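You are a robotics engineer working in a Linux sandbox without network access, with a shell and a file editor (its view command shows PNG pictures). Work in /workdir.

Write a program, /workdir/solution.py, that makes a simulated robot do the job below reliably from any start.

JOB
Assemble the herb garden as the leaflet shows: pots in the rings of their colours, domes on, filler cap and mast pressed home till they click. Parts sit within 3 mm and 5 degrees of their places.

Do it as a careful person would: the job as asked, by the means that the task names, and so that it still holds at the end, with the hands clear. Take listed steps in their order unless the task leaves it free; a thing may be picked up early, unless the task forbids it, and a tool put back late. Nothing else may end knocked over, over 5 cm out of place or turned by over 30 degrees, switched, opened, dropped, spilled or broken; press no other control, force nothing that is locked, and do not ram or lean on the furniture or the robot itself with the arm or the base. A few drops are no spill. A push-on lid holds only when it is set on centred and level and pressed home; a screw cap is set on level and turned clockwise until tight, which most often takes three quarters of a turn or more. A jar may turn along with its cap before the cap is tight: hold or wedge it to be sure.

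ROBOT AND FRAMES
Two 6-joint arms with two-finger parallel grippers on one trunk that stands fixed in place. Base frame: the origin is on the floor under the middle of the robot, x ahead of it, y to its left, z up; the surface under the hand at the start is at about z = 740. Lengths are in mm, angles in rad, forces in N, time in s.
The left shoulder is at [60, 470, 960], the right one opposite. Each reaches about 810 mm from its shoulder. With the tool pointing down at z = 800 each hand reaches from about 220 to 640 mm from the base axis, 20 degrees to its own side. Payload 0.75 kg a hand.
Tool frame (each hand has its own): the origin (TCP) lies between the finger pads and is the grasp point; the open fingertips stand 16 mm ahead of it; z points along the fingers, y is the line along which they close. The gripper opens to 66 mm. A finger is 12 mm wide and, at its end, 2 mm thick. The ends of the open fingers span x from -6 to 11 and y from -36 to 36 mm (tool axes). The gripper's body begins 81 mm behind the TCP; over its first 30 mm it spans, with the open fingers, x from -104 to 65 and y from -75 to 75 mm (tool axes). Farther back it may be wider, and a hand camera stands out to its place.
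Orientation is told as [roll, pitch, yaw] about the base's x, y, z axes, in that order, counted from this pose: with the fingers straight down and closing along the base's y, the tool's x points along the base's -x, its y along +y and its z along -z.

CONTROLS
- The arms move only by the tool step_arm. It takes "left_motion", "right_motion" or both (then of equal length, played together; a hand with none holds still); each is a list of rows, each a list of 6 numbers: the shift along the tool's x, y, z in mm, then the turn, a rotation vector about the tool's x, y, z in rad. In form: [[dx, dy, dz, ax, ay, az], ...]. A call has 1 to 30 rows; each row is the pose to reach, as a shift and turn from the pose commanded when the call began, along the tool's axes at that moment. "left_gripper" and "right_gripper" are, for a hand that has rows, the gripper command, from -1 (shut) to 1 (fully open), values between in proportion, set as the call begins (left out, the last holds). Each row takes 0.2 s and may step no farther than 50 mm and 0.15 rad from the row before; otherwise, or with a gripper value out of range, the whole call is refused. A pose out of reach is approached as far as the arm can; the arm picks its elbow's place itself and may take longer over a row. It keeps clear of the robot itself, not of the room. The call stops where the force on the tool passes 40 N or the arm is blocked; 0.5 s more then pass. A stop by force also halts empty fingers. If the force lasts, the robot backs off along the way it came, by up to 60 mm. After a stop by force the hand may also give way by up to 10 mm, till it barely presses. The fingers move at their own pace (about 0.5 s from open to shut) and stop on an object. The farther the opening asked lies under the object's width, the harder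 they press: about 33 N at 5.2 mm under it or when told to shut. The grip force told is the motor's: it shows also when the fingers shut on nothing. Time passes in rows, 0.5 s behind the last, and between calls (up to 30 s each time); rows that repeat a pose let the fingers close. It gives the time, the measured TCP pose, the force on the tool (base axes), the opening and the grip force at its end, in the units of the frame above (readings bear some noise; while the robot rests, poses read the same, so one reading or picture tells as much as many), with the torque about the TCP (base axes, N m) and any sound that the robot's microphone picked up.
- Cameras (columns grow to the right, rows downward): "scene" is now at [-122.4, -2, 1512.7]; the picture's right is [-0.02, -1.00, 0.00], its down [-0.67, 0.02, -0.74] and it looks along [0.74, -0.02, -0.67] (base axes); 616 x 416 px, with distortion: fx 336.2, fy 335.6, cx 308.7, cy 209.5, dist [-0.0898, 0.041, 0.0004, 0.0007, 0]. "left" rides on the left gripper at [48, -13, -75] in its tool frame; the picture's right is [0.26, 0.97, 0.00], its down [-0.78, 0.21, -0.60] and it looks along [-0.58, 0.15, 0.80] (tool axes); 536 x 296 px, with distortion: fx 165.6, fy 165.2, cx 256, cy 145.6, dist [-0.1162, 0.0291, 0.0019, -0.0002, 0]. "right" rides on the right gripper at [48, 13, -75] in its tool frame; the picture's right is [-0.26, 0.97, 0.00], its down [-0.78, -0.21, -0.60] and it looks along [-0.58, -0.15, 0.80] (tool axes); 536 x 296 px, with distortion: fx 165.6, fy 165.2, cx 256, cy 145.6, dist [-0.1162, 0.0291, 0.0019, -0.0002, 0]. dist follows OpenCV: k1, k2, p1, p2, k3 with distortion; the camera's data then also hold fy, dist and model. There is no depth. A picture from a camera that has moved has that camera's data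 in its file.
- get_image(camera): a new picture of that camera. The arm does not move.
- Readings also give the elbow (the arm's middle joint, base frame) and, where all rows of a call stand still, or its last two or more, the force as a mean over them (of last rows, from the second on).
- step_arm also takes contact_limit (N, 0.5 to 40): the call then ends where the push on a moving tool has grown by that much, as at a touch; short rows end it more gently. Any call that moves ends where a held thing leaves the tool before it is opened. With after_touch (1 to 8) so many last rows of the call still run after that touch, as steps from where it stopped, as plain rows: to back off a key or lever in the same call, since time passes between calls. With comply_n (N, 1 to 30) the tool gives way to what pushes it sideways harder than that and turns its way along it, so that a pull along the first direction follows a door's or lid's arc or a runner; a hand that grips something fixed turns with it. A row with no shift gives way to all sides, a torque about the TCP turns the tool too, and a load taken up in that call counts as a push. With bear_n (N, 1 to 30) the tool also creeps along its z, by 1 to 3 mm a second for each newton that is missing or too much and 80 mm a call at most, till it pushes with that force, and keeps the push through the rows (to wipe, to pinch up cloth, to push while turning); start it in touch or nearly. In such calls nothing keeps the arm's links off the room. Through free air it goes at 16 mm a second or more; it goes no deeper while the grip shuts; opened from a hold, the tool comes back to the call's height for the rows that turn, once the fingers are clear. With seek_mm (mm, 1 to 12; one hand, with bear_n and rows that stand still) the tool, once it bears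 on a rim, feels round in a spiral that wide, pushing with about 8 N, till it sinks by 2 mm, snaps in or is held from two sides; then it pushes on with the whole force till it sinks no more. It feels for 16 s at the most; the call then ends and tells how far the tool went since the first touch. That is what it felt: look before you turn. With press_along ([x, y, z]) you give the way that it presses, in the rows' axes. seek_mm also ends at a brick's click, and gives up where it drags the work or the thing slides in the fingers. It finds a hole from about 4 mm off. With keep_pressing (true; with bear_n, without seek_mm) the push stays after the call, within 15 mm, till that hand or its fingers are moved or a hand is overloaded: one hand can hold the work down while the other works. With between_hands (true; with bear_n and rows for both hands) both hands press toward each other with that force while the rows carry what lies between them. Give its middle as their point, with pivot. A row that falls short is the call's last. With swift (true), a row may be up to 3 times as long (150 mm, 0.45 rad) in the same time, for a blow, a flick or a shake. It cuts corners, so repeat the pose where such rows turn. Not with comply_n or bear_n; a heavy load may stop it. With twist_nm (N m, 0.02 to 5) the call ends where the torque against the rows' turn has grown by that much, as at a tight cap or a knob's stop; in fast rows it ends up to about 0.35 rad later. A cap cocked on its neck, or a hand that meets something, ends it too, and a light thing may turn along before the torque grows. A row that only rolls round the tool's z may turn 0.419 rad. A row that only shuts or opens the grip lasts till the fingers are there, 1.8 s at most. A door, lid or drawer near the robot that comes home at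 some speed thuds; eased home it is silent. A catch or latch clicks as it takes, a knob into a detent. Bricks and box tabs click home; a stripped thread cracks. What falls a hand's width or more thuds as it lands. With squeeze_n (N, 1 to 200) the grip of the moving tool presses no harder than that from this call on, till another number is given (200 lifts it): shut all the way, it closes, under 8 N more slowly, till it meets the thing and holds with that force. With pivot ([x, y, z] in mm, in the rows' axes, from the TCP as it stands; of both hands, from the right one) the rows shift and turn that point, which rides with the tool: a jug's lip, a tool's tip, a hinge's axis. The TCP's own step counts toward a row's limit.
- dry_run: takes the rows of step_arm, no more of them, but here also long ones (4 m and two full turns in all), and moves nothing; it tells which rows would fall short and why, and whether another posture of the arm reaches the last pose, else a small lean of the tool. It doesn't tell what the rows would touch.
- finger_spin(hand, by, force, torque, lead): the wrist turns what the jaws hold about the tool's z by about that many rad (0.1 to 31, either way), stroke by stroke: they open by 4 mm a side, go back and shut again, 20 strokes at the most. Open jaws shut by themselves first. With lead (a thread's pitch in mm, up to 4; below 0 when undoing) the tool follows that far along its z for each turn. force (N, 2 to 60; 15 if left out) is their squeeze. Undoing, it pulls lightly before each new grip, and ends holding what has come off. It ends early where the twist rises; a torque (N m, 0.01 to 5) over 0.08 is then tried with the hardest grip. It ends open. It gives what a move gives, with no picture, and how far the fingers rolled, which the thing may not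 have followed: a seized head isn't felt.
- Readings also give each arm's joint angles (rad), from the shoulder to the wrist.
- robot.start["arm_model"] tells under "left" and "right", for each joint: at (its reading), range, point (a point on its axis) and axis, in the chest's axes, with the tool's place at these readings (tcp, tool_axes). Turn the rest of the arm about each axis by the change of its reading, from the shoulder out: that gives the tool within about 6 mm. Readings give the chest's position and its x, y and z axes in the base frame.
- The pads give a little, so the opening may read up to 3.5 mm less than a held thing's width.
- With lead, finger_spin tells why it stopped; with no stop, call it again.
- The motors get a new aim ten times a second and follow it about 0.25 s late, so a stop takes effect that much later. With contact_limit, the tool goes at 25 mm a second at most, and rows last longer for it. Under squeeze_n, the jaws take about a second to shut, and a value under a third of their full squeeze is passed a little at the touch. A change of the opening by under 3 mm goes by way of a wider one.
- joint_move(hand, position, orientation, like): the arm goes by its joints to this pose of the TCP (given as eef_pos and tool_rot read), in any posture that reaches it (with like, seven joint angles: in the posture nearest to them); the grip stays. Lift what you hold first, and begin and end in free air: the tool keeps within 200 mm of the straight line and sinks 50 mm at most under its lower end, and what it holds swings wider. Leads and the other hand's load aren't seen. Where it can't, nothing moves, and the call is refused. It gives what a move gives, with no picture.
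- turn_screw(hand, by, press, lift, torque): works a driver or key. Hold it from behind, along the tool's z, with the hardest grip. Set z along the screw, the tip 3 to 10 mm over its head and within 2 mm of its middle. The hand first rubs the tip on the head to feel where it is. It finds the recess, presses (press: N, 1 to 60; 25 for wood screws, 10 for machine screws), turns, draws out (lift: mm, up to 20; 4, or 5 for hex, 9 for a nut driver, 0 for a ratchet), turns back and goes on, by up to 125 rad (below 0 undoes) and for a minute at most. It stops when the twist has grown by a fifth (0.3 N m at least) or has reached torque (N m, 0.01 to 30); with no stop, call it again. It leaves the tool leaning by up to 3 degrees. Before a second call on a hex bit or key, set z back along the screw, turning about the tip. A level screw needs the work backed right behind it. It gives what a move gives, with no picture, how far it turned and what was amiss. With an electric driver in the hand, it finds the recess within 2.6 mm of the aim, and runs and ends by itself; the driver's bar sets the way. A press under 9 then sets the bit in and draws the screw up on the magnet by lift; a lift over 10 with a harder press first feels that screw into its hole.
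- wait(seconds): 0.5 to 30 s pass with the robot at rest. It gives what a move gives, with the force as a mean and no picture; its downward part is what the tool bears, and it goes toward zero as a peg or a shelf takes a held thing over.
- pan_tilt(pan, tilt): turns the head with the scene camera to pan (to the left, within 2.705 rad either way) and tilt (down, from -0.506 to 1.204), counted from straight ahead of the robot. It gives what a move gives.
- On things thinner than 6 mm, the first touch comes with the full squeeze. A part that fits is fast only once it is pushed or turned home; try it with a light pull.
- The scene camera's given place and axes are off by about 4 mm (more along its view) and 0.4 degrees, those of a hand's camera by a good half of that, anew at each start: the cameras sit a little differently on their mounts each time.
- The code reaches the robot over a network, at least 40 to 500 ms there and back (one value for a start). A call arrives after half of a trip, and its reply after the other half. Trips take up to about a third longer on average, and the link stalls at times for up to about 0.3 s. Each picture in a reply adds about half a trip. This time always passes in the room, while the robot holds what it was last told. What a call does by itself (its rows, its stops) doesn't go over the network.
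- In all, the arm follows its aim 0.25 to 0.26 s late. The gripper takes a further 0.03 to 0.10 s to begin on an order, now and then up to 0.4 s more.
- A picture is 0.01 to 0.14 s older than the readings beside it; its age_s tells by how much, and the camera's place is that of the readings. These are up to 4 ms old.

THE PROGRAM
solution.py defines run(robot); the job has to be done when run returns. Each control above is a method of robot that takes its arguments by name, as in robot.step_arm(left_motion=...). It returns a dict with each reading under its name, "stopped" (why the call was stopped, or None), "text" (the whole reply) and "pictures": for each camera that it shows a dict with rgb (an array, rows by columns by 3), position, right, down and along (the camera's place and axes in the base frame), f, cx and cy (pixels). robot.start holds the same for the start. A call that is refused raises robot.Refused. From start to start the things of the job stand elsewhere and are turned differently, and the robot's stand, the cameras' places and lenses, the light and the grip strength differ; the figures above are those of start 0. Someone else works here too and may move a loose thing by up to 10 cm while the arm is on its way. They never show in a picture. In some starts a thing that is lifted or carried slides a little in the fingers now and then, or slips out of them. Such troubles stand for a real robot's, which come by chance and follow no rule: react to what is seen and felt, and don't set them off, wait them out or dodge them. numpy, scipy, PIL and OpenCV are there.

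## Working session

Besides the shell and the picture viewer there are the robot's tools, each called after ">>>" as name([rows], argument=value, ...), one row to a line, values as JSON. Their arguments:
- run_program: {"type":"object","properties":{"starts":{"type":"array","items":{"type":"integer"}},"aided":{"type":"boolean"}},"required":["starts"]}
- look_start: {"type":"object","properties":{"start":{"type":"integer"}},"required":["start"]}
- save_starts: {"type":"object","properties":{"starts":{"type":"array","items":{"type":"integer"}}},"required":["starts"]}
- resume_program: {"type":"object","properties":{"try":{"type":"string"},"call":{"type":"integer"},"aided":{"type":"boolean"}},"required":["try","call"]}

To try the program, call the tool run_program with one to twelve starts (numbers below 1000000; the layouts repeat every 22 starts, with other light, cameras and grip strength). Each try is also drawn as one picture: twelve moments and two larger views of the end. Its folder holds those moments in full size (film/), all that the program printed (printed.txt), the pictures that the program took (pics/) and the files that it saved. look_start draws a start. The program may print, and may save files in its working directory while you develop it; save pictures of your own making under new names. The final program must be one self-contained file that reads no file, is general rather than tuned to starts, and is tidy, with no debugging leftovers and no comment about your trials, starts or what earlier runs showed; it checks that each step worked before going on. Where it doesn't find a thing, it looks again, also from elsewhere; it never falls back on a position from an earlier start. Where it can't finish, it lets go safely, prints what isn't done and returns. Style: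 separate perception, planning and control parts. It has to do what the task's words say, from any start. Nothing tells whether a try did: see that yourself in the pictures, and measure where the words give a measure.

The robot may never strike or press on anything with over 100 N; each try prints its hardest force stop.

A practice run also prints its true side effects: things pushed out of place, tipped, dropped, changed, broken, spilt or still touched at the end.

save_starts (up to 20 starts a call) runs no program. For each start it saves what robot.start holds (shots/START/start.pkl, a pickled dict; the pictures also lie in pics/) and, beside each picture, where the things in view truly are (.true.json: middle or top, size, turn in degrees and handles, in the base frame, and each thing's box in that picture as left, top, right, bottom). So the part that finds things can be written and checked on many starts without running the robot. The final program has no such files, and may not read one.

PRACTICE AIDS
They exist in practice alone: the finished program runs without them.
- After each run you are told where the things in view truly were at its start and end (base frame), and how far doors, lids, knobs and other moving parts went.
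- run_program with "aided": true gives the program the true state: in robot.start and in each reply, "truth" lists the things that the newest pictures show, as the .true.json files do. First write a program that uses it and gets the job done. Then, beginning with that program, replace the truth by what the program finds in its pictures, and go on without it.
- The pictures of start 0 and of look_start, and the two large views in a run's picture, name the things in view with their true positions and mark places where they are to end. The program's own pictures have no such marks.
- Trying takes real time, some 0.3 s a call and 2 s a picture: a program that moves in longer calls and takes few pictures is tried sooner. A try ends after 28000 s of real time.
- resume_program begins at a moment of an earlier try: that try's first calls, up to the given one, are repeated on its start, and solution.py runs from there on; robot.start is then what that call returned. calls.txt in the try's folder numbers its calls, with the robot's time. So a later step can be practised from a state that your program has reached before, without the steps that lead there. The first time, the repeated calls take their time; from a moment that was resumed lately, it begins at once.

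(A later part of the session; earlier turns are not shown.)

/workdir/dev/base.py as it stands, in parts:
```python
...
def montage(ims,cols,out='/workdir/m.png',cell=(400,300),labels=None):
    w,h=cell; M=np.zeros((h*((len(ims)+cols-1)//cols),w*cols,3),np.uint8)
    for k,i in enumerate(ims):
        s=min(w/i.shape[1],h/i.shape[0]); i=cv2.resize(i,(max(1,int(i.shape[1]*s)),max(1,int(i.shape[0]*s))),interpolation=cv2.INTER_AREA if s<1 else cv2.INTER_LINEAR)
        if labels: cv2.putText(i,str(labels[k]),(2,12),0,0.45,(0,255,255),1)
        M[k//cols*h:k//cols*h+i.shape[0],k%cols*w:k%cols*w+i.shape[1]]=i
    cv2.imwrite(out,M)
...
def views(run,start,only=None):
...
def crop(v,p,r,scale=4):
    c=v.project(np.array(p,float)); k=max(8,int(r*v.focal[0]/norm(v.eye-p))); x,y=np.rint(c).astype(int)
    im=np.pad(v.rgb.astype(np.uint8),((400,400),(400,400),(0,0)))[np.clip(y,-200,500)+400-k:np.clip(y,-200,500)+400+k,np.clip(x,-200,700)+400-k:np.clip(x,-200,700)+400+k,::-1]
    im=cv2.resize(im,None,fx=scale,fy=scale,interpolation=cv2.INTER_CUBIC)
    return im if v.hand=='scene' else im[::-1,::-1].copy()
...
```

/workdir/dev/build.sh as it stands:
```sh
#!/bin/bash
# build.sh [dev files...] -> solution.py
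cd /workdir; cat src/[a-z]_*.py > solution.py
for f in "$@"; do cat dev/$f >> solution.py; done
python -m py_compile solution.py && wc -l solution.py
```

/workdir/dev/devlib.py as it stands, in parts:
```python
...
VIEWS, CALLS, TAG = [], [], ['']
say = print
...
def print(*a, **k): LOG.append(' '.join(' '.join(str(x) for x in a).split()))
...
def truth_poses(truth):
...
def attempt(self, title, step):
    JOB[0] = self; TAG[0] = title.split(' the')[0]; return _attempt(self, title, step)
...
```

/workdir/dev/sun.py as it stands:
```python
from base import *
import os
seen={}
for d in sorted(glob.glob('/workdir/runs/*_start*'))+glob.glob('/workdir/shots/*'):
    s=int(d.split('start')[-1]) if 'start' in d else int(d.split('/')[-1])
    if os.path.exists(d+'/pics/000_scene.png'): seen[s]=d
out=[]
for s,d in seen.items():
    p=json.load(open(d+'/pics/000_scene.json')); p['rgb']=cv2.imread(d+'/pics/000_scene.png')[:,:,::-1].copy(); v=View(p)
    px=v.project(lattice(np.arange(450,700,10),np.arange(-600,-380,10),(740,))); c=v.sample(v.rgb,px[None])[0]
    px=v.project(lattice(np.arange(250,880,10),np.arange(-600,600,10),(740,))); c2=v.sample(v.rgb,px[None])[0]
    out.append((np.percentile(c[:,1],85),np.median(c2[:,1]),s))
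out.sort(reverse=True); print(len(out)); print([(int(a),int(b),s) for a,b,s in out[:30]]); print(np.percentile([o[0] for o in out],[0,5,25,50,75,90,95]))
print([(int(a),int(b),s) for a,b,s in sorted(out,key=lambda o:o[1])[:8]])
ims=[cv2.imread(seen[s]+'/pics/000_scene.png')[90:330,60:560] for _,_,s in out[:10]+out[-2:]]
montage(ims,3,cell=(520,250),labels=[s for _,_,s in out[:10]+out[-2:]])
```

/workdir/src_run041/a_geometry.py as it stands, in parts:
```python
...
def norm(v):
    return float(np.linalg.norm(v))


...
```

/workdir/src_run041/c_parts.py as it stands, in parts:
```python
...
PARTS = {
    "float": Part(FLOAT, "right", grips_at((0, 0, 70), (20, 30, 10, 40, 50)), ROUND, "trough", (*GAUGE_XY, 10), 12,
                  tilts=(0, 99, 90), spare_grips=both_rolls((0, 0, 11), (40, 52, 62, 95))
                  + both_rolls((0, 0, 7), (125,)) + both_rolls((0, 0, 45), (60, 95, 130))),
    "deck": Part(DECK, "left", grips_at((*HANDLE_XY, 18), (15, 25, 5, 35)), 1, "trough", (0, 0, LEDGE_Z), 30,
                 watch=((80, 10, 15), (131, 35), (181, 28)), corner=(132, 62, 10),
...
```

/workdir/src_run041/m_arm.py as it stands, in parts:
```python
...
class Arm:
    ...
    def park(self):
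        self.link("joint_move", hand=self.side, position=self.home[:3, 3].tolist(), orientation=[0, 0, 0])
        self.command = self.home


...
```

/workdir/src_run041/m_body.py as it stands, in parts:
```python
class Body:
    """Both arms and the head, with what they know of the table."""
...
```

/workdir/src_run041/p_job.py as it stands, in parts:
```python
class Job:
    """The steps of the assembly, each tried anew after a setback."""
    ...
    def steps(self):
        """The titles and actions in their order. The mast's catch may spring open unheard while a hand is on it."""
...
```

View /workdir/m.png

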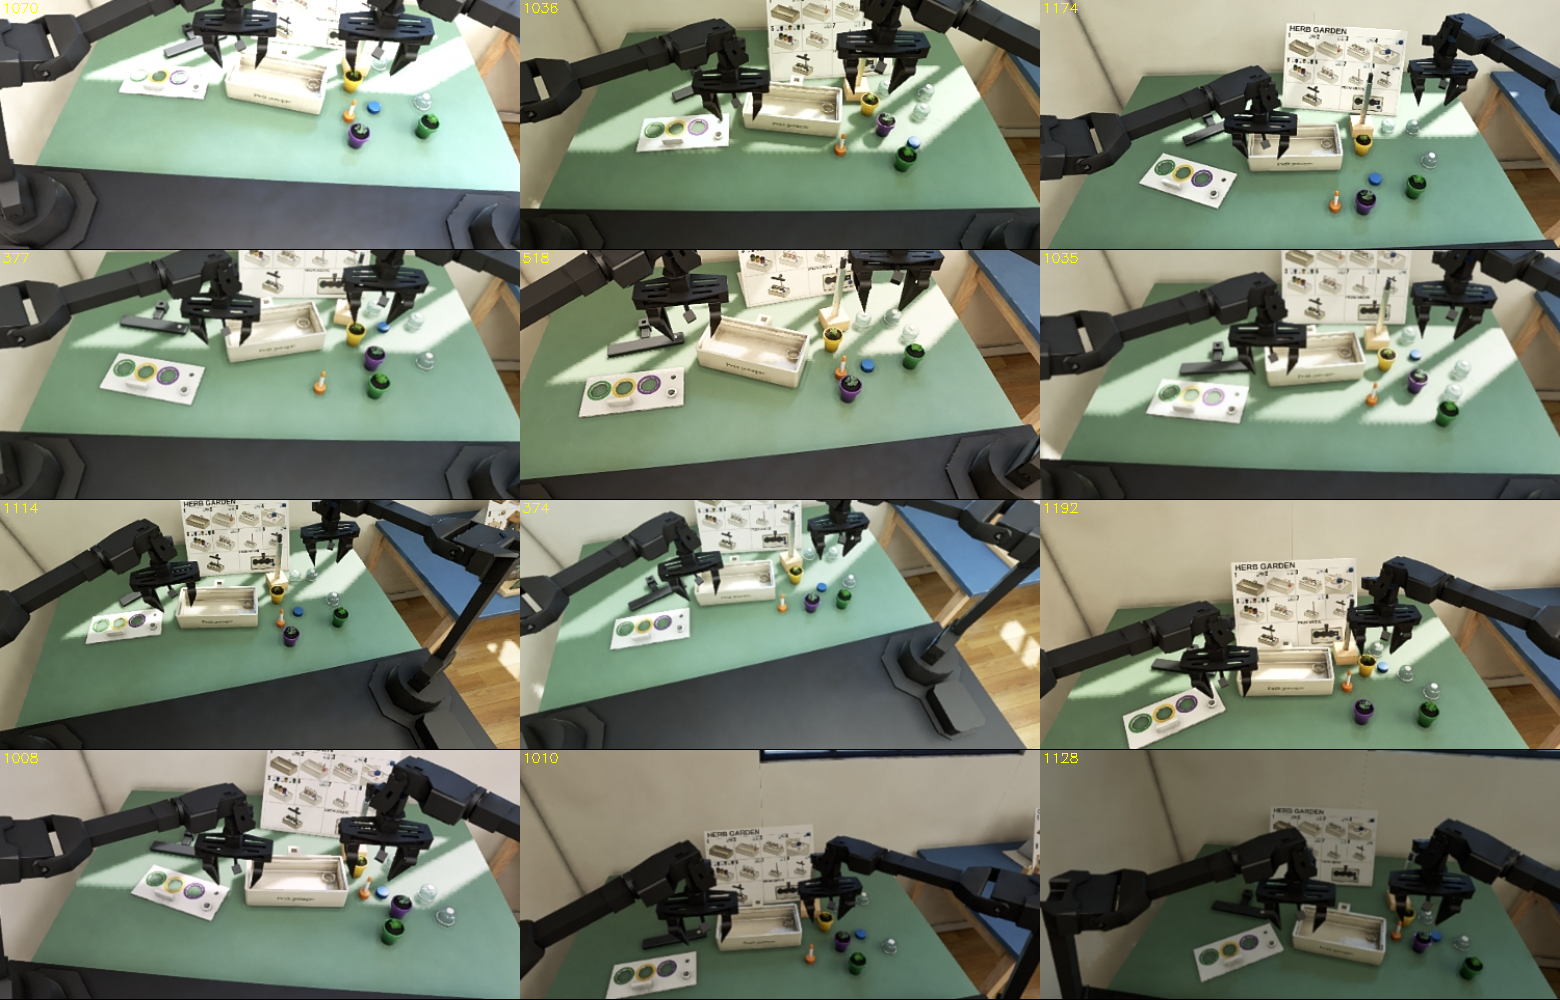

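```bash
cd /workdir/dev; cat devlib.py | cut -c1-260
```

```text
# ---- development aids ----
import pickle, time, traceback, sys
np.set_printoptions(precision=2, suppress=True, linewidth=200)
VIEWS, CALLS, TAG = [], [], ['']
say = print
def wrap(angle, period=2 * np.pi): return (angle + period / 2) % period - period / 2
LOG = []
def print(*a, **k): LOG.append(' '.join(' '.join(str(x) for x in a).split()))
class Logged:
    def __init__(s, r): s.r = r; s.start = r.start; s.Refused = r.Refused
    def __getattr__(s, name):
        def call(**k):
            o = getattr(s.r, name)(**k)
            CALLS.append(dict(name=name, args=k, tag=TAG[0], out={a: b for a, b in o.items() if a != 'pictures'}))
            if name == 'get_image' and k['camera'] == 'scene':
                VIEWS.append(dict(hand='scene', pic=o['pictures']['scene'], tag=TAG[0], truth=o.get('truth'), call=len(CALLS)))
            if name == 'get_image': s.last_image = o
            if name not in ('get_image',):
                ex = [l for l in o['text'].split('\n') if l.strip() and not l.startswith(('left_', 'right_', 'chest', 'head', 'time_s', 'truth', 'left joints', 'right joints'))]
                if ex or o.get('stopped'): print('   [%d %s]' % (CALL0[0] + len(CALLS), name), str(ex)[:200])
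            return o
        return call
_look = Arm.look
def look(self):
    v = _look(self); o = self.link.robot.last_image
    VIEWS.append(dict(hand=self.side, pic=o['pictures'][self.side], tool=v.tool, read_q=self.read_q.copy(), mount=self.camera.mount, opening=self.opening, tag=TAG[0], truth=o.get('truth'), call=len(CALLS)))
    return v
Arm.look = look
def dump(extra=None):
    open('log.txt', 'w').write('\n'.join(LOG) + '\n')
    pickle.dump(dict(views=VIEWS, calls=CALLS, extra=extra), open('log.pkl', 'wb'))
NAMES = {'herb trough': 'trough', 'pot deck': 'deck', 'grow lamp': 'lamp', 'lamp mast': 'mast', 'mast holder': 'holder', 'float gauge': 'float', 'filler cap': 'cap', 'basil pot': 'green pot', 'thyme pot': 'yellow pot', 'sage pot': 'purple pot', 'seedling dome'
def truth_poses(truth):
    out = {}; k = 0
    for t in truth:
        n = NAMES.get(t['name'])
        if n is None: continue
        if n == 'dome': n = list(RING_XY)[k] + ' dome'; k += 1
        T = upright(t['centre'][0], t['centre'][1], t['foot_top_z'][0], t['yaw'] * DEG)
        out[n] = T @ pose((0, {'trough': -18.5, 'lamp': 39.5}.get(n, 0), 0))
    return out
def deg(t): return np.r_[t[:3], t[3:] / DEG]

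def wrap_print(cls, name, fn):
    old = getattr(cls, name)
    def new(self, *a, **k):
        r = old(self, *a, **k); fn(self, r, *a, **k); return r
    setattr(cls, name, new)
FITS = []
wrap_print(Arm, 'note', lambda self, r, reply: setattr(self, 'reply', reply))
_locate = locate
def locate(views, shape, prior):
    f = _locate(views, shape, prior); n = [k for k, s in SHAPES.items() if s is shape]
    if n and VIEWS:
        VIEWS[-1].setdefault('fits', []).append((n[0], f.T, f.support, f.count, prior.T)); FITS.append('%s %.2f/%d' % (n[0], f.support, f.count))
    return f
def fits():
    s = ' | '.join(FITS); FITS.clear(); return s
def _m(self, r, **k):
    rel = self.offset(); arm = self.arm
    print('  v%d off' % (len(VIEWS) - 1), rel[:3, 3], 'rot', np.array([rel[0, 2], rel[1, 2], wrap(yaw_of(rel), 2 * np.pi / len(self.part.turns))]) / DEG, 'F', arm.reply[arm.side + '_contact_force'], fits(), true_offset(arm.link.robot.last_image.get('truth'), s
def true_offset(truth, name):
    if not truth: return ''
    key = 'seedling dome' if 'dome' in name else [k for k, v in NAMES.items() if v == name][0]
    W = truth_poses(truth); ts = [t for t in truth if t['name'] == key]
    if 'trough' not in W or not ts: return ''
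    S = W['trough']; chainl = []; n = name
    while n != 'trough': chainl.append(n); n = PARTS[n].base
    for n in chainl[::-1]: S = S @ PARTS[n].seat
    if name == 'lamp': S = S @ pose((0, -39.5, 0))
    t = min(ts, key=lambda t: norm(t['centre'] - S[:3, 3]))
    return 'TRUE %s tilt %s' % (apply(inv(S), t['centre']) - Z * t['size'][2] / 2, t['tilt'])
wrap_print(Fitting, 'measure', _m)
wrap_print(Job, 'close_in', lambda self, r, arm, name, grip, **k: print('  v%d close_in' % (len(VIEWS) - 1), name, deg(twist_between(r @ grip, arm.tool)), 'lean %.0f' % (np.arccos(-arm.tool[2, 2]) / DEG), fits()))
wrap_print(Body, 'check_hold', lambda self, r, arm: print('  v%d holds' % (len(VIEWS) - 1), arm.cargo, 'opening', arm.opening, 'tilt %.1f' % (tilt_of(arm.tool @ arm.held) / DEG), 'slip', apply(r, PINCH) - PINCH, '%.1f' % (norm(rotvec(r[:3, :3])) / DEG), fits()
wrap_print(Body, 'calibrate', lambda self, r: print('cal', [a.offsets / DEG for a in self.arms.values()], fits()[-250:], errors(self)))
wrap_print(Job, 'seen_offset', lambda self, r, name, eye: print('  v%d seated' % (len(VIEWS) - 1), None if r is None else deg(twist_between(np.eye(4), r)), fits()))
def errors(body):
    t = body.link.robot.last_image.get('truth')
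    if not t: return ''
    W = truth_poses(t); out = []
    for n, T in body.layout.where.items():
        if n in W and n not in body.layout.fitted:
            R = min((W[m] for m in W if 'dome' in m), key=lambda R: norm(T - R)) if 'dome' in n else W[n]
            out.append('%s %.0f' % (n, norm((T - R)[:2, 3])))
    return ', '.join(out)
_search = search
def search(layout, view, screens, names):
    r = _search(layout, view, screens, names); fits(); print('  v%d search' % (len(VIEWS) - 1), names if len(names) < 10 else 'all', 'missing', r); return r
def _t(T): return '(%.0f %.0f %.0f) tilt %.0f' % (*T[:3, 3], tilt_of(T) / DEG)
def _truth(job, name):
    key = 'seedling dome' if 'dome' in name else [k for k, v in NAMES.items() if v == name][0]
    return [(t['centre'], t['tilt']) for t in job.link.robot.last_image.get('truth') or [] if t['name'] == key]
wrap_print(Body, 'inspect', lambda self, r, name: print('  inspected', name, SHAPES[name].middle(self.layout.where[name]), _t(self.layout.where[name]), 'TRUE', _truth(self, name)))
wrap_print(Job, 'put_down', lambda self, r, arm: print('  put down', [(n, _t(T)) for n, T in self.layout.where.items() if n in self.layout.handled and n not in self.layout.fitted], 'lean %.0f' % (np.arccos(-arm.tool[2, 2]) / DEG)))
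def report(job):
    t = job.link.robot.get_image(camera='scene').get('truth')
    return {n: true_offset(t, n) for n in job.layout.fitted} if t else {}
CALL0 = [0]
def save_state(job, key):
    d = dict(layout=job.layout.__dict__, arms={s: {k: v for k, v in a.__dict__.items() if k not in ('link', 'camera', 'reply')} for s, a in job.arms.items()},
             cams={s: {k: v for k, v in a.camera.__dict__.items() if k != 'masks'} for s, a in job.arms.items()}, call=CALL0[0] + len(CALLS),
             body={k: v for k, v in job.body.__dict__.items() if k not in ('link', 'arms', 'layout')})
    open('state_%s.pkl' % key.replace(' ', '_'), 'wb').write(pickle.dumps(d)); print('== %s: call %d, t=%.0f' % (key, d['call'], max([0] + [c['out'].get('time_s', 0) for c in CALLS[-6:]])))
def load_state(robot, path):
    d = pickle.load(open(path, 'rb')); job = Job.__new__(Job); body = job.body = Body.__new__(Body); body.head = Body.HEAD_POSES[0]; body.head_mount = np.eye(4); body.__dict__.update(d.get('body', {}))
    job.link = body.link = Link(robot); job.layout = body.layout = Layout(); job.layout.__dict__.update(d['layout']); job.arms = body.arms = {}; CALL0[0] = d['call']
    for s in d['arms']:
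        a = job.arms[s] = Arm.__new__(Arm); a.__dict__.update(d['arms'][s]); a.link = job.link; job.link.arms.append(a); a.camera = HandCamera.__new__(HandCamera); a.camera.__dict__.update(d['cams'][s]); a.camera.masks = {}; a.reply = {}
    return job
JOB = [None]; COUNT = {}
_attempt, _survey, _recover = Job.attempt, Body.survey, Job.recover
def attempt(self, title, step):
    JOB[0] = self; TAG[0] = title.split(' the')[0]; return _attempt(self, title, step)
def survey(self, *a, **k):
    n = COUNT[TAG[0]] = COUNT.get(TAG[0], -1) + 1; save_state(JOB[0], TAG[0] + str(n or '')); _survey(self, *a, **k); fits()
def recover(self, regrip):
    say(LOG[-1][:150]); print('SETBACK', fits(), '' if sys.exc_info()[0] is Setback else traceback.format_exc()[-600:]); _recover(self, regrip)
Job.attempt, Body.survey, Job.recover = attempt, survey, recover
def run(robot):
    robot = Logged(robot); t0 = time.time()
    try:
        if RESUME:
            job = load_state(robot, '/workdir/runs/%s/state_%s.pkl' % (RESUME[0], RESUME[1].replace(' ', '_'))); steps = job.steps()
            if 'HOOK' in globals(): HOOK(job)
            steps = steps[[RESUME[1].startswith(t.split(' the')[0]) for t, _ in steps].index(True):][:RESUME[2] if len(RESUME) > 2 else 99]
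            say('done' if all(job.attempt(*s) for s in steps) else 'FAILED')
        else:
            job = Job(robot); job.assemble(); say(LOG[-1])
        print(report(job))
    except Exception: print(traceback.format_exc()); say('CRASH', traceback.format_exc()[-200:])
    print('real %.0f s' % (time.time() - t0)); dump()
wrap_print(Fitting, 'insert', lambda self, r, aim: print('  INSERT', self.name, r))
_press = Arm.press
def press(self, depth, newtons):
    a = self.tool; _press(self, depth, newtons); print('  PRESS %.1f %d moved' % (depth, newtons), apply(self.tool, FINGERTIP) - apply(a, FINGERTIP), 'F', self.reply[self.side + '_contact_force'], self.link.catch)
Arm.press = press
```

```bash
cd /workdir/dev; cat > e_sun.py <<'E'
_s2 = Body.survey
NS = [0]
def survey(self, suspects=(), by_hand=True):
    NS[0] += 1
    try: _s2(self, suspects, by_hand and (TAG[0] in ('float', 'green dome') and not COUNT.get(TAG[0], -1) >= 0))
    except Setback as e: print('SURVEY SETBACK', e)
    t = [v for v in VIEWS if v['hand'] == 'scene'][-1]['truth']; W = truth_poses(t); where = self.layout.where
    held = [a.cargo for a in self.arms.values()]
    domes = [T for n, T in W.items() if 'dome' in n and T[2, 3] < 745]
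    for n in list(where):
        if n in self.layout.fitted or n == 'leaflet' or n not in W: continue
        d = min([norm((where[n] - T)[:2, 3]) for T in (domes if 'dome' in n else [W[n]])], default=0)
        if d > 25 and n not in self.layout.handled: print('FALSE', n, where[n][:3, 3], d); say('FALSE', n); del where[n]
    for n, T in W.items():
        if n in where or n in held: continue
        if 'dome' in n:
            free = [T for T in domes if all(norm((T - where[m])[:2, 3]) > 30 for m in where if 'dome' in m)]
            if not free: continue
            T = free[0]
        where[n] = T; print('FILLED', n)
        if n == TAG[0] or n in ('trough', 'holder') and NS[0] < 3: say('FILLED', n)
Body.survey = survey
Job.ATTEMPTS = 3
def assemble(self):
    for arm in self.arms.values(): arm.park()
    bad = []
    for title, step in self.steps():
        if 'dome' in title and title.replace('dome', 'pot') in bad: continue
        name = title.replace('pressing ', '')
        if name in bad or name in PARTS and PARTS[name].base in bad: continue
        if not self.attempt(title, step):
            bad.append(title)
            if title == 'calibration': break
    print('failed:', bad)
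Job.assemble = assemble
E
echo "RESUME = None" > cfg.py; ./build.sh devlib.py cfg.py e_sun.py
```

```text
2504 solution.py
```

>>> run_program(starts=[1070,1036,1174,518,1035,1114,1192,1123,1090,1128,1010], aided=true)

```text
start 1070: the program ran to its end; ended at 744 s after 505 calls; force stops 0; side effects: none; picture: runs/052_start1070/film.png
truly, at the start (base frame, mm): herb trough middle [542.0, -12.0, 776.0], turned -101.0 degrees; float gauge middle [425.0, -214.0, 781.0], turned -66.0 degrees; pot deck middle [539.0, 337.0, 755.0], turned -93.0 degrees; basil pot middle [386.0, -418.0, 777.0], turned -68.0 degrees; seedling dome middle [491.0, -440.0, 761.0], turned -91.0 degrees; thyme pot middle [541.0, -230.0, 777.0], turned -78.0 degrees; seedling dome middle [645.0, -335.0, 761.0], turned -81.0 degrees; sage pot middle [343.0, -225.0, 777.0], turned -71.0 degrees; seedling dome middle [636.0, -404.0, 761.0], turned -92.0 degrees; grow lamp middle [737.0, 289.0, 755.0], turned -58.0 degrees; filler cap middle [464.0, -292.0, 748.0], turned -83.0 degrees; lamp mast middle [628.0, -253.0, 863.0], turned -85.0 degrees; mast holder middle [628.0, -253.0, 760.0], turned -85.0 degrees
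truly, at the end (base frame, mm): herb trough middle [384.0, -11.0, 776.0], turned -108.0 degrees; float gauge middle [363.0, -113.0, 791.0], turned -70.0 degrees; pot deck middle [366.0, -6.0, 817.0], turned -108.0 degrees; basil pot middle [407.0, 77.0, 799.0], turned 48.0 degrees; seedling dome middle [407.0, 76.0, 834.0], turned 11.0 degrees; thyme pot middle [388.0, 15.0, 799.0], turned -50.0 degrees; seedling dome middle [386.0, 14.0, 834.0], turned -78.0 degrees; sage pot middle [367.0, -49.0, 799.0], turned -59.0 degrees; seedling dome middle [366.0, -49.0, 834.0], turned -48.0 degrees; grow lamp middle [412.0, -21.0, 977.0], turned -108.0 degrees; filler cap middle [307.0, -96.0, 817.0], turned -55.0 degrees; lamp mast middle [450.0, -33.0, 877.0], turned -18.0 degrees; mast holder middle [628.0, -253.0, 760.0], turned -85.0 degrees
FILLED holder
float, attempt 1: the float does not line up with its seat
failed: []

start 1036: the program ran to its end; ended at 1079 s after 560 calls; force stops 0; side effects: none; picture: runs/052_start1036/film.png
truly, at the start (base frame, mm): herb trough middle [554.0, -40.0, 776.0], turned -98.0 degrees; float gauge middle [399.0, -166.0, 781.0], turned -75.0 degrees; pot deck middle [471.0, 287.0, 755.0], turned -86.0 degrees; basil pot middle [349.0, -330.0, 777.0], turned -96.0 degrees; seedling dome middle [539.0, -436.0, 761.0], turned -66.0 degrees; thyme pot middle [550.0, -269.0, 777.0], turned -87.0 degrees; seedling dome middle [641.0, -344.0, 761.0], turned -107.0 degrees; sage pot middle [468.0, -301.0, 777.0], turned -97.0 degrees; seedling dome middle [624.0, -476.0, 761.0], turned -109.0 degrees; grow lamp middle [696.0, 271.0, 755.0], turned -59.0 degrees; filler cap middle [424.0, -383.0,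 748.0], turned -55.0 degrees; lamp mast middle [635.0, -245.0, 863.0], turned -90.0 degrees
truly, at the end (base frame, mm): herb trough middle [379.0, -12.0, 776.0], turned -102.0 degrees; float gauge middle [368.0, -117.0, 791.0], turned -57.0 degrees; pot deck middle [360.0, -9.0, 817.0], turned -102.0 degrees; basil pot middle [392.0, 79.0, 799.0], turned 13.0 degrees; seedling dome middle [378.0, 14.0, 834.0], turned -12.0 degrees; thyme pot middle [379.0, 14.0, 799.0], turned -42.0 degrees; seedling dome middle [365.0, -52.0, 834.0], turned -72.0 degrees; sage pot middle [365.0, -51.0, 799.0], turned -71.0 degrees; seedling dome middle [391.0, 78.0, 834.0], turned -45.0 degrees; grow lamp middle [408.0, -18.0, 976.0], turned -102.0 degrees; filler cap middle [312.0, -105.0, 817.0], turned -7.0 degrees; lamp mast middle [447.0, -26.0, 877.0], turned -12.0 degrees
yellow pot, attempt 1: the yellow pot is not where it was
failed: []

start 1174: the program ran to its end; ended at 629 s after 433 calls; force stops 0; side effects: none; picture: runs/052_start1174/film.png
truly, at the start (base frame, mm): herb trough middle [558.0, -15.0, 776.0], turned -90.0 degrees; float gauge middle [339.0, -120.0, 781.0], turned -52.0 degrees; pot deck middle [447.0, 306.0, 755.0], turned -110.0 degrees; basil pot middle [376.0, -350.0, 777.0], turned -108.0 degrees; seedling dome middle [487.0, -435.0, 761.0], turned -83.0 degrees; thyme pot middle [543.0, -229.0, 777.0], turned -118.0 degrees; seedling dome middle [646.0, -339.0, 761.0], turned -103.0 degrees; sage pot middle [332.0, -198.0, 777.0], turned -93.0 degrees; seedling dome middle [635.0, -424.0, 761.0], turned -70.0 degrees; grow lamp middle [681.0, 274.0, 755.0], turned -60.0 degrees; filler cap middle [427.0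, -250.0, 748.0], turned -66.0 degrees; lamp mast middle [642.0, -244.0, 863.0], turned -92.0 degrees; mast holder middle [642.0, -244.0, 760.0], turned -92.0 degrees; leaflet middle [833.0, -195.0, 873.0], turned -99.0 degrees
truly, at the end (base frame, mm): herb trough middle [382.0, -15.0, 776.0], turned -101.0 degrees; float gauge middle [372.0, -119.0, 791.0], turned -92.0 degrees; pot deck middle [363.0, -11.0, 817.0], turned -101.0 degrees; basil pot middle [395.0, 77.0, 799.0], turned -131.0 degrees; seedling dome middle [394.0, 76.0, 834.0], turned 25.0 degrees; thyme pot middle [381.0, 11.0, 799.0], turned -70.0 degrees; seedling dome middle [368.0, -53.0, 834.0], turned -72.0 degrees; sage pot middle [369.0, -53.0, 799.0], turned -103.0 degrees; seedling dome middle [380.0, 11.0, 834.0], turned -9.0 degrees; grow lamp middle [411.0, -21.0, 976.0], turned -101.0 degrees; filler cap middle [315.0, -108.0, 817.0], turned -48.0 degrees; lamp mast middle [450.0, -28.0, 877.0], turned -11.0 degrees
failed: []

start 518: the program ran to its end; ended at 717 s after 492 calls; force stops 0; side effects: none; picture: runs/052_start518/film.png
truly, at the start (base frame, mm): herb trough middle [533.0, -23.0, 776.0], turned -113.0 degrees; float gauge middle [428.0, -241.0, 781.0], turned -97.0 degrees; pot deck middle [440.0, 310.0, 755.0], turned -88.0 degrees; basil pot middle [445.0, -442.0, 777.0], turned -125.0 degrees; seedling dome middle [548.0, -478.0, 761.0], turned -78.0 degrees; thyme pot middle [531.0, -237.0, 777.0], turned -100.0 degrees; seedling dome middle [619.0, -353.0, 761.0], turned -91.0 degrees; sage pot middle [358.0, -244.0, 777.0], turned -75.0 degrees; seedling dome middle [619.0, -448.0, 761.0], turned -95.0 degrees; grow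 lamp middle [637.0, 299.0, 755.0], turned -82.0 degrees; filler cap middle [448.0, -321.0, 748.0], turned -117.0 degrees; lamp mast middle [626.0, -264.0, 863.0], turned -80.0 degrees; mast holder middle [626.0, -264.0, 760.0], turned -80.0 degrees
truly, at the end (base frame, mm): herb trough middle [380.0, -29.0, 776.0], turned -113.0 degrees; float gauge middle [350.0, -129.0, 791.0], turned -74.0 degrees; pot deck middle [362.0, -22.0, 817.0], turned -113.0 degrees; basil pot middle [411.0, 57.0, 799.0], turned -13.0 degrees; seedling dome middle [383.0, -4.0, 834.0], turned -22.0 degrees; thyme pot middle [384.0, -4.0, 799.0], turned -62.0 degrees; seedling dome middle [358.0, -66.0, 834.0], turned -68.0 degrees; sage pot middle [359.0, -65.0, 799.0], turned -68.0 degrees; seedling dome middle [410.0, 57.0, 834.0], turned -43.0 degrees; grow lamp middle [407.0, -41.0, 976.0], turned -113.0 degrees; filler cap middle [296.0, -107.0, 817.0], turned -94.0 degrees; lamp mast middle [444.0, -56.0, 877.0], turned -23.0 degrees; mast holder middle [625.0, -265.0, 760.0], turned -81.0 degrees
failed: []

start 1035: the program ran to its end; ended at 704 s after 480 calls; force stops 0; side effects: none; picture: runs/052_start1035/film.png
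truly, at the start (base frame, mm): herb trough middle [578.0, -9.0, 776.0], turned -82.0 degrees; float gauge middle [429.0, -175.0, 781.0], turned -70.0 degrees; pot deck middle [418.0, 308.0, 755.0], turned -95.0 degrees; basil pot middle [369.0, -361.0, 777.0], turned -88.0 degrees; seedling dome middle [455.0, -408.0, 761.0], turned -126.0 degrees; thyme pot middle [561.0, -229.0, 777.0], turned -110.0 degrees; seedling dome middle [692.0, -324.0, 761.0], turned -63.0 degrees; sage pot middle [477.0, -305.0, 777.0], turned -96.0 degrees; seedling dome middle [548.0, -461.0, 761.0], turned -74.0 degrees; grow lamp middle [574.0, 283.0, 755.0], turned -84.0 degrees; filler cap middle [608.0, -333.0, 748.0], turned -74.0 degrees; lamp mast middle [672.0, -215.0, 863.0], turned -88.0 degrees; mast holder middle [672.0, -215.0, 760.0], turned -88.0 degrees
truly, at the end (base frame, mm): herb trough middle [379.0, -2.0, 776.0], turned -90.0 degrees; float gauge middle [390.0, -106.0, 791.0], turned -114.0 degrees; pot deck middle [360.0, -2.0, 817.0], turned -90.0 degrees; basil pot middle [374.0, 89.0, 799.0], turned -123.0 degrees; seedling dome middle [374.0, 23.0, 834.0], turned -80.0 degrees; thyme pot middle [374.0, 24.0, 799.0], turned -82.0 degrees; seedling dome middle [375.0, -42.0, 834.0], turned -30.0 degrees; sage pot middle [375.0, -42.0, 799.0], turned -56.0 degrees; seedling dome middle [373.0, 89.0, 834.0], turned -42.0 degrees; grow lamp middle [409.0, -2.0, 976.0], turned -90.0 degrees; filler cap middle [332.0, -106.0, 817.0], turned -29.0 degrees; lamp mast middle [449.0, -2.0, 877.0], turned 0.0 degrees
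failed: []

start 1114: the program ran to its end; ended at 752 s after 488 calls; force stops 0; side effects: none; picture: runs/052_start1114/film.png
truly, at the start (base frame, mm): herb trough middle [542.0, -12.0, 776.0], turned -101.0 degrees; float gauge middle [425.0, -214.0, 781.0], turned -66.0 degrees; pot deck middle [539.0, 337.0, 755.0], turned -93.0 degrees; basil pot middle [386.0, -418.0, 777.0], turned -68.0 degrees; seedling dome middle [491.0, -440.0, 761.0], turned -91.0 degrees; thyme pot middle [541.0, -230.0, 777.0], turned -78.0 degrees; seedling dome middle [645.0, -335.0, 761.0], turned -81.0 degrees; sage pot middle [343.0, -225.0, 777.0], turned -71.0 degrees; seedling dome middle [636.0, -404.0, 761.0], turned -92.0 degrees; grow lamp middle [737.0, 289.0, 755.0], turned -58.0 degrees; filler cap middle [464.0, -292.0, 748.0], turned -83.0 degrees; lamp mast middle [628.0, -253.0, 863.0], turned -85.0 degrees; mast holder middle [628.0, -253.0, 760.0], turned -85.0 degrees
truly, at the end (base frame, mm): herb trough middle [380.0, -9.0, 776.0], turned -108.0 degrees; float gauge middle [358.0, -112.0, 791.0], turned -38.0 degrees; pot deck middle [361.0, -4.0, 817.0], turned -108.0 degrees; basil pot middle [402.0, 79.0, 799.0], turned 48.0 degrees; seedling dome middle [401.0, 78.0, 834.0], turned 11.0 degrees; thyme pot middle [381.0, 16.0, 799.0], turned -51.0 degrees; seedling dome middle [361.0, -47.0, 834.0], turned -78.0 degrees; sage pot middle [362.0, -47.0, 799.0], turned -59.0 degrees; seedling dome middle [380.0, 16.0, 834.0], turned -48.0 degrees; grow lamp middle [408.0, -18.0, 976.0], turned -108.0 degrees; filler cap middle [303.0, -95.0, 817.0], turned -55.0 degrees; lamp mast middle [446.0, -30.0, 877.0], turned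 -18.0 degrees; mast holder middle [629.0, -254.0, 760.0], turned -86.0 degrees
failed: []

start 1192: the program ran to its end; ended at 724 s after 540 calls; force stops 0; side effects: none; picture: runs/052_start1192/film.png
truly, at the start (base frame, mm): herb trough middle [579.0, -43.0, 776.0], turned -94.0 degrees; float gauge middle [502.0, -223.0, 781.0], turned -84.0 degrees; pot deck middle [454.0, 285.0, 755.0], turned -65.0 degrees; basil pot middle [361.0, -415.0, 777.0], turned -59.0 degrees; seedling dome middle [454.0, -475.0, 761.0], turned -100.0 degrees; thyme pot middle [560.0, -296.0, 777.0], turned -91.0 degrees; seedling dome middle [647.0, -357.0, 761.0], turned -73.0 degrees; sage pot middle [389.0, -240.0, 777.0], turned -109.0 degrees; seedling dome middle [531.0, -421.0, 761.0], turned -90.0 degrees; grow lamp middle [665.0, 276.0, 755.0], turned -104.0 degrees; filler cap middle [572.0, -358.0, 748.0], turned -92.0 degrees; lamp mast middle [639.0, -245.0, 863.0], turned -91.0 degrees; mast holder middle [639.0, -245.0, 760.0], turned -91.0 degrees
truly, at the end (base frame, mm): herb trough middle [375.0, -25.0, 776.0], turned -108.0 degrees; float gauge middle [354.0, -128.0, 791.0], turned -100.0 degrees; pot deck middle [358.0, -19.0, 817.0], turned -108.0 degrees; basil pot middle [399.0, 64.0, 799.0], turned 57.0 degrees; seedling dome middle [398.0, 63.0, 834.0], turned 15.0 degrees; thyme pot middle [379.0, 1.0, 799.0], turned -15.0 degrees; seedling dome middle [359.0, -62.0, 834.0], turned -31.0 degrees; sage pot middle [360.0, -61.0, 799.0], turned -96.0 degrees; seedling dome middle [378.0, 1.0, 834.0], turned -33.0 degrees; grow lamp middle [403.0, -35.0, 976.0], turned -107.0 degrees; filler cap middle [300.0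, -110.0, 817.0], turned -110.0 degrees; lamp mast middle [441.0, -46.0, 877.0], turned -17.0 degrees
drawing the trough near, attempt 1: the trough is not where it was
failed: []

start 1123: the program ran to its end; ended at 814 s after 514 calls; force stops 0; side effects: none; picture: runs/052_start1123/film.png
truly, at the start (base frame, mm): herb trough middle [578.0, -9.0, 776.0], turned -82.0 degrees; float gauge middle [429.0, -175.0, 781.0], turned -70.0 degrees; pot deck middle [418.0, 308.0, 755.0], turned -95.0 degrees; basil pot middle [369.0, -361.0, 777.0], turned -88.0 degrees; seedling dome middle [455.0, -408.0, 761.0], turned -126.0 degrees; thyme pot middle [561.0, -229.0, 777.0], turned -110.0 degrees; seedling dome middle [692.0, -324.0, 761.0], turned -63.0 degrees; sage pot middle [477.0, -305.0, 777.0], turned -96.0 degrees; seedling dome middle [548.0, -461.0, 761.0], turned -74.0 degrees; grow lamp middle [574.0, 283.0, 755.0], turned -84.0 degrees; filler cap middle [608.0, -333.0, 748.0], turned -74.0 degrees; lamp mast middle [672.0, -215.0, 863.0], turned -88.0 degrees
truly, at the end (base frame, mm): herb trough middle [377.0, 3.0, 776.0], turned -90.0 degrees; float gauge middle [387.0, -101.0, 791.0], turned -113.0 degrees; pot deck middle [359.0, 4.0, 817.0], turned -90.0 degrees; basil pot middle [372.0, 96.0, 799.0], turned -117.0 degrees; seedling dome middle [373.0, 30.0, 834.0], turned -81.0 degrees; thyme pot middle [373.0, 31.0, 799.0], turned -81.0 degrees; seedling dome middle [372.0, -37.0, 834.0], turned -18.0 degrees; sage pot middle [372.0, -36.0, 799.0], turned -48.0 degrees; seedling dome middle [372.0, 96.0, 834.0], turned -45.0 degrees; grow lamp middle [406.0, 4.0, 976.0], turned -90.0 degrees; filler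 cap middle [331.0, -100.0, 817.0], turned -14.0 degrees; lamp mast middle [446.0, 3.0, 877.0], turned 0.0 degrees
failed: []

start 1090: the program ran to its end; ended at 709 s after 482 calls; force stops 0; side effects: none; picture: runs/052_start1090/film.png
truly, at the start (base frame, mm): herb trough middle [533.0, -23.0, 776.0], turned -113.0 degrees; float gauge middle [428.0, -241.0, 781.0], turned -97.0 degrees; pot deck middle [440.0, 310.0, 755.0], turned -88.0 degrees; basil pot middle [445.0, -442.0, 777.0], turned -125.0 degrees; seedling dome middle [548.0, -478.0, 761.0], turned -78.0 degrees; thyme pot middle [531.0, -237.0, 777.0], turned -100.0 degrees; seedling dome middle [619.0, -353.0, 761.0], turned -91.0 degrees; sage pot middle [358.0, -244.0, 777.0], turned -75.0 degrees; seedling dome middle [619.0, -448.0, 761.0], turned -95.0 degrees; grow lamp middle [637.0, 299.0, 755.0], turned -82.0 degrees; filler cap middle [448.0, -321.0, 748.0], turned -117.0 degrees; lamp mast middle [626.0, -264.0, 863.0], turned -80.0 degrees; mast holder middle [626.0, -264.0, 760.0], turned -80.0 degrees
truly, at the end (base frame, mm): herb trough middle [380.0, -27.0, 776.0], turned -113.0 degrees; float gauge middle [349.0, -127.0, 791.0], turned -75.0 degrees; pot deck middle [363.0, -19.0, 817.0], turned -113.0 degrees; basil pot middle [411.0, 59.0, 799.0], turned -12.0 degrees; seedling dome middle [410.0, 59.0, 834.0], turned -53.0 degrees; thyme pot middle [387.0, -1.0, 799.0], turned -65.0 degrees; seedling dome middle [387.0, -1.0, 834.0], turned -83.0 degrees; sage pot middle [360.0, -61.0, 799.0], turned -69.0 degrees; seedling dome middle [360.0, -62.0, 834.0], turned -54.0 degrees; grow lamp middle [407.0, -39.0, 976.0], turned -113.0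 degrees; filler cap middle [297.0, -104.0, 817.0], turned -81.0 degrees; lamp mast middle [444.0, -54.0, 877.0], turned -23.0 degrees; mast holder middle [625.0, -264.0, 760.0], turned -80.0 degrees
FALSE green dome
failed: []

start 1128: the program ran to its end; ended at 669 s after 471 calls; force stops 0; side effects: none; picture: runs/052_start1128/film.png
truly, at the start (base frame, mm): herb trough middle [506.0, -43.0, 776.0], turned -97.0 degrees; float gauge middle [521.0, -230.0, 781.0], turned -79.0 degrees; pot deck middle [405.0, 277.0, 755.0], turned -57.0 degrees; basil pot middle [401.0, -430.0, 777.0], turned -68.0 degrees; seedling dome middle [510.0, -444.0, 761.0], turned -105.0 degrees; thyme pot middle [591.0, -267.0, 777.0], turned -84.0 degrees; seedling dome middle [614.0, -348.0, 761.0], turned -104.0 degrees; sage pot middle [483.0, -300.0, 777.0], turned -86.0 degrees; seedling dome middle [697.0, -449.0, 761.0], turned -68.0 degrees; grow lamp middle [612.0, 315.0, 755.0], turned -96.0 degrees; filler cap middle [535.0, -365.0, 748.0], turned -86.0 degrees; lamp mast middle [686.0, -256.0, 863.0], turned -83.0 degrees
truly, at the end (base frame, mm): herb trough middle [380.0, -24.0, 776.0], turned -107.0 degrees; float gauge middle [359.0, -126.0, 791.0], turned -66.0 degrees; pot deck middle [363.0, -17.0, 817.0], turned -107.0 degrees; basil pot middle [404.0, 67.0, 799.0], turned 17.0 degrees; seedling dome middle [403.0, 66.0, 834.0], turned -92.0 degrees; thyme pot middle [384.0, 3.0, 799.0], turned -59.0 degrees; seedling dome middle [383.0, 2.0, 834.0], turned -60.0 degrees; sage pot middle [365.0, -59.0, 799.0], turned -42.0 degrees; seedling dome middle [364.0, -60.0, 834.0], turned -10.0 degrees; grow lamp middle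 [409.0, -33.0, 976.0], turned -108.0 degrees; filler cap middle [305.0, -108.0, 817.0], turned -28.0 degrees; lamp mast middle [447.0, -45.0, 877.0], turned -18.0 degrees
failed: []

start 1010: the program ran to its end; ended at 769 s after 508 calls; force stops 0; side effects: none; picture: runs/052_start1010/film.png
truly, at the start (base frame, mm): herb trough middle [575.0, -39.0, 776.0], turned -93.0 degrees; float gauge middle [418.0, -190.0, 781.0], turned -90.0 degrees; pot deck middle [430.0, 308.0, 755.0], turned -85.0 degrees; basil pot middle [360.0, -323.0, 777.0], turned -96.0 degrees; seedling dome middle [421.0, -466.0, 761.0], turned -98.0 degrees; thyme pot middle [546.0, -273.0, 777.0], turned -95.0 degrees; seedling dome middle [627.0, -356.0, 761.0], turned -81.0 degrees; sage pot middle [451.0, -304.0, 777.0], turned -67.0 degrees; seedling dome middle [661.0, -462.0, 761.0], turned -95.0 degrees; grow lamp middle [604.0, 264.0, 755.0], turned -82.0 degrees; filler cap middle [493.0, -391.0, 748.0], turned -77.0 degrees; lamp mast middle [641.0, -241.0, 863.0], turned -102.0 degrees; mast holder middle [641.0, -241.0, 760.0], turned -102.0 degrees
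truly, at the end (base frame, mm): herb trough middle [383.0, -18.0, 776.0], turned -102.0 degrees; float gauge middle [372.0, -122.0, 791.0], turned -117.0 degrees; pot deck middle [364.0, -13.0, 817.0], turned -102.0 degrees; basil pot middle [397.0, 73.0, 799.0], turned 12.0 degrees; seedling dome middle [383.0, 8.0, 834.0], turned -66.0 degrees; thyme pot middle [383.0, 9.0, 799.0], turned -78.0 degrees; seedling dome middle [397.0, 73.0, 834.0], turned -34.0 degrees; sage pot middle [370.0, -55.0, 799.0], turned -49.0 degrees; seedling dome middle [369.0, -56.0, 834.0], turned -47.0 degrees; grow lamp middle [412.0, -25.0, 976.0], turned -102.0 degrees; filler cap middle [315.0, -109.0, 817.0], turned -44.0 degrees; lamp mast middle [451.0, -33.0, 877.0], turned -12.0 degrees
failed: []
```

```bash
cd /workdir; for s in 1070 1036 1174 518 1035 1114 1192 1123 1090 1128 1010; do echo "=== $s: $(grep -E '^FILLED|^FALSE|SURVEY SETB|^== (float|green dome|mast):' runs/052_start$s/log.txt | cut -c1-50 | sed 's/: call.*//' | tr '\n' ';')"; grep -m1 "search all" runs/052_start$s/log.txt; grep -E "close_in .*dome" runs/052_start$s/log.txt | sed 's/\[.*\]//; s/green dome 0/0/g' | tr '\n' ';'; echo; done
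```

```text
=== 1070: FILLED yellow dome;FILLED purple dome;FILLED mast;FILLED holder;== float;FILLED holder;== green dome;== mast;
v0 search all missing ['holder', 'mast', 'yellow dome', 'purple dome']
v130 close_in green dome  lean 25 0.81/82 | 0.83/79 | 0.74/74 | 0.71/77 | 0.68/70;v143 close_in yellow dome  lean 25 0.78/82 | 0.77/83 | 0.65/73 | 0.63/75;v156 close_in purple dome  lean 15 0.67/70 | 0.82/79 | 0.74/69;
=== 1036: FILLED yellow dome;FILLED purple dome;== float;FILLED yellow dome;FILLED purple dome;== green dome;== mast;
v0 search all missing ['green dome', 'yellow dome', 'purple dome']
v122 close_in green dome  lean 25 0.88/91 | 0.75/75 | 0.77/75 | 0.74/71;v138 close_in yellow dome  lean 15 0.67/68 | 0.77/70 | 0.70/72;v149 close_in purple dome  lean 25 0.79/83 | 0.76/77 | 0.72/70;
=== 1174: FILLED purple dome;== float;== green dome;== mast;
v0 search all missing ['purple dome']
v103 close_in green dome  lean 25 0.81/76 | 0.70/67 | 0.73/75 | 0.67/67;v114 close_in yellow dome  lean 25 0.79/76 | 0.58/55 | 0.54/54;v124 close_in purple dome  lean 25 0.80/84 | 0.69/66 | 0.69/63;
=== 518: FILLED yellow dome;FILLED purple dome;== float;== green dome;== mast;
v0 search all missing ['yellow dome', 'purple dome']
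v131 close_in green dome  lean 24 0.92/99 | 0.69/73 | 0.56/57 | 0.52/58 | 0.63/67;v147 close_in yellow dome  lean 15 0.83/81 | 0.46/50 | 0.63/59;v162 close_in purple dome  lean 25 0.86/86 | 0.84/86 | 0.68/67 | 0.62/67 | 0.64/71;
=== 1035: FILLED green dome;FILLED yellow dome;FILLED purple dome;== float;== green dome;== mast;
v0 search all missing ['green dome', 'yellow dome', 'purple dome']
v113 close_in green dome  lean 25 0.69/77 | 0.77/75 | 0.69/70 | 0.76/73;v131 close_in yellow dome  lean 15 0.81/76 | 0.74/72 | 0.67/66 | 0.70/68;v141 close_in purple dome  lean 25 0.85/88 | 0.84/86 | 0.76/86;
=== 1114: FILLED purple dome;FILLED lamp;== float;== green dome;== mast;
v0 search all missing ['lamp', 'yellow dome', 'purple dome']
v115 close_in green dome  lean 25 0.86/87 | 0.69/70 | 0.62/66 | 0.59/55 | 0.62/64;v129 close_in yellow dome  lean 25 0.84/87 | 0.71/74 | 0.61/66 | 0.54/61 | 0.63/70;v142 close_in purple dome  lean 25 0.52/57 | 0.73/76 | 0.77/83;
=== 1192: == float;== green dome;== mast;
v0 search all missing []
v119 close_in green dome  lean 25 0.89/93 | 0.67/65 | 0.69/70 | 0.66/67 | 0.69/72;v136 close_in yellow dome  lean 15 0.79/81 | 0.78/75 | 0.72/72 | 0.80/79 | 0.76/72;v150 close_in purple dome  lean 25 0.82/84 | 0.78/80 | 0.67/69;
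=== 1123: == float;== green dome;== mast;
v0 search all missing ['holder', 'mast']
v124 close_in green dome  lean 25 0.85/83 | 0.85/81 | 0.85/85 | 0.86/89 | 0.91/92;v146 close_in yellow dome  lean 15 0.89/89 | 0.83/77 | 0.84/75 | 0.87/80;v162 close_in purple dome  lean 25 0.86/87 | 0.92/92 | 0.74/81;
=== 1090: FALSE green dome [677.45 59.94 740. ] 417.05861463;FILLED green dome;FILLED yellow dome;FILLED purple dome;== float;== green dome;== mast;
v0 search all missing ['green dome', 'yellow dome', 'purple dome']
v117 close_in green dome  lean 25 0.87/89 | 0.81/79 | 0.79/81;v129 close_in yellow dome  lean 25 0.77/76 | 0.71/68 | 0.66/70 | 0.72/78;v140 close_in purple dome  lean 15 0.78/79 | 0.80/77 | 0.75/73;
=== 1128: == float;== green dome;== mast;
v0 search all missing []
v110 close_in green dome  lean 25 0.79/78 | 0.84/77 | 0.89/89;v121 close_in yellow dome  lean 15 0.83/84 | 0.90/83 | 0.75/74;v131 close_in purple dome  lean 25 0.79/82 | 0.88/84 | 0.81/78;
=== 1010: == float;== green dome;== mast;
v0 search all missing []
v126 close_in green dome  lean 25 0.87/88 | 0.92/87 | 0.85/88;v146 close_in yellow dome  lean 15 0.88/87 | 0.85/84 | 0.91/87;v160 close_in purple dome  lean 25 0.87/87 | 0.87/84 | 0.90/87 | 0.83/85;
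```

```bash
cd /workdir/dev; cat > t1.py <<'E'
from base import *
ims=[];lab=[]
for s in (1070,1036,1174,518,1035,1114,1192,1090):
    v=views(52,s,only=[0])[0]
    for n,T in v.W.items():
        if 'dome' in n or n=='holder':
            ims.append(crop(v,T[:3,3]+(0,0,20),55,8)); lab.append(f'{s}')
    if 'holder' not in v.W: ims.append(np.zeros((10,10,3),np.uint8)); lab.append('')
montage(ims,8,cell=(190,190),labels=lab)
E
python t1.py; sed -n 150,170p ../src/c_parts.py
```

```text
def holder_shape():
    shape = Shape(4.0)
    shape.block((-35, 35), (-35, 35), (0, 40), "pale")
    shape.mark("wood", 1, hoop(28, 6))
    shape.mark("table", -1, lattice((-29, 0, 29), (-29, 29), (4, 38)))
    shape.mark("table", 1, hoop(66, 20))
    shape.mark("wood", -1, hoop(66, 20))
    return shape


def leaflet_shape():
    shape = Shape(8.0)
    foot, top = np.array([210.0, 0, 0]), np.array([210.0, 168, 250])
    shape.line(foot * (-1, 1, 1), foot, -Y, "pale")
    for mirror in ((1, 1, 1), (-1, 1, 1)):
        shape.line(foot * mirror, top * mirror, X * mirror, "bright")
    shape.solids += [Solid([corner * (side, 1, 1) for corner in (foot, top, top * (1, 1, 0)) for side in (1, -1)])]
    along = np.linspace(-198, 198, 9)
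    shape.mark("pale", 2, lattice(along, (7,), (10,)), lattice(along, (40,), (60,)), lattice(along, (120,), (180,)))
    shape.mark("table", 1, lattice(along, (-18,), (0,)), lattice((-232, 232), (0, 30, 60, 90), (0,)))
    return shape
```

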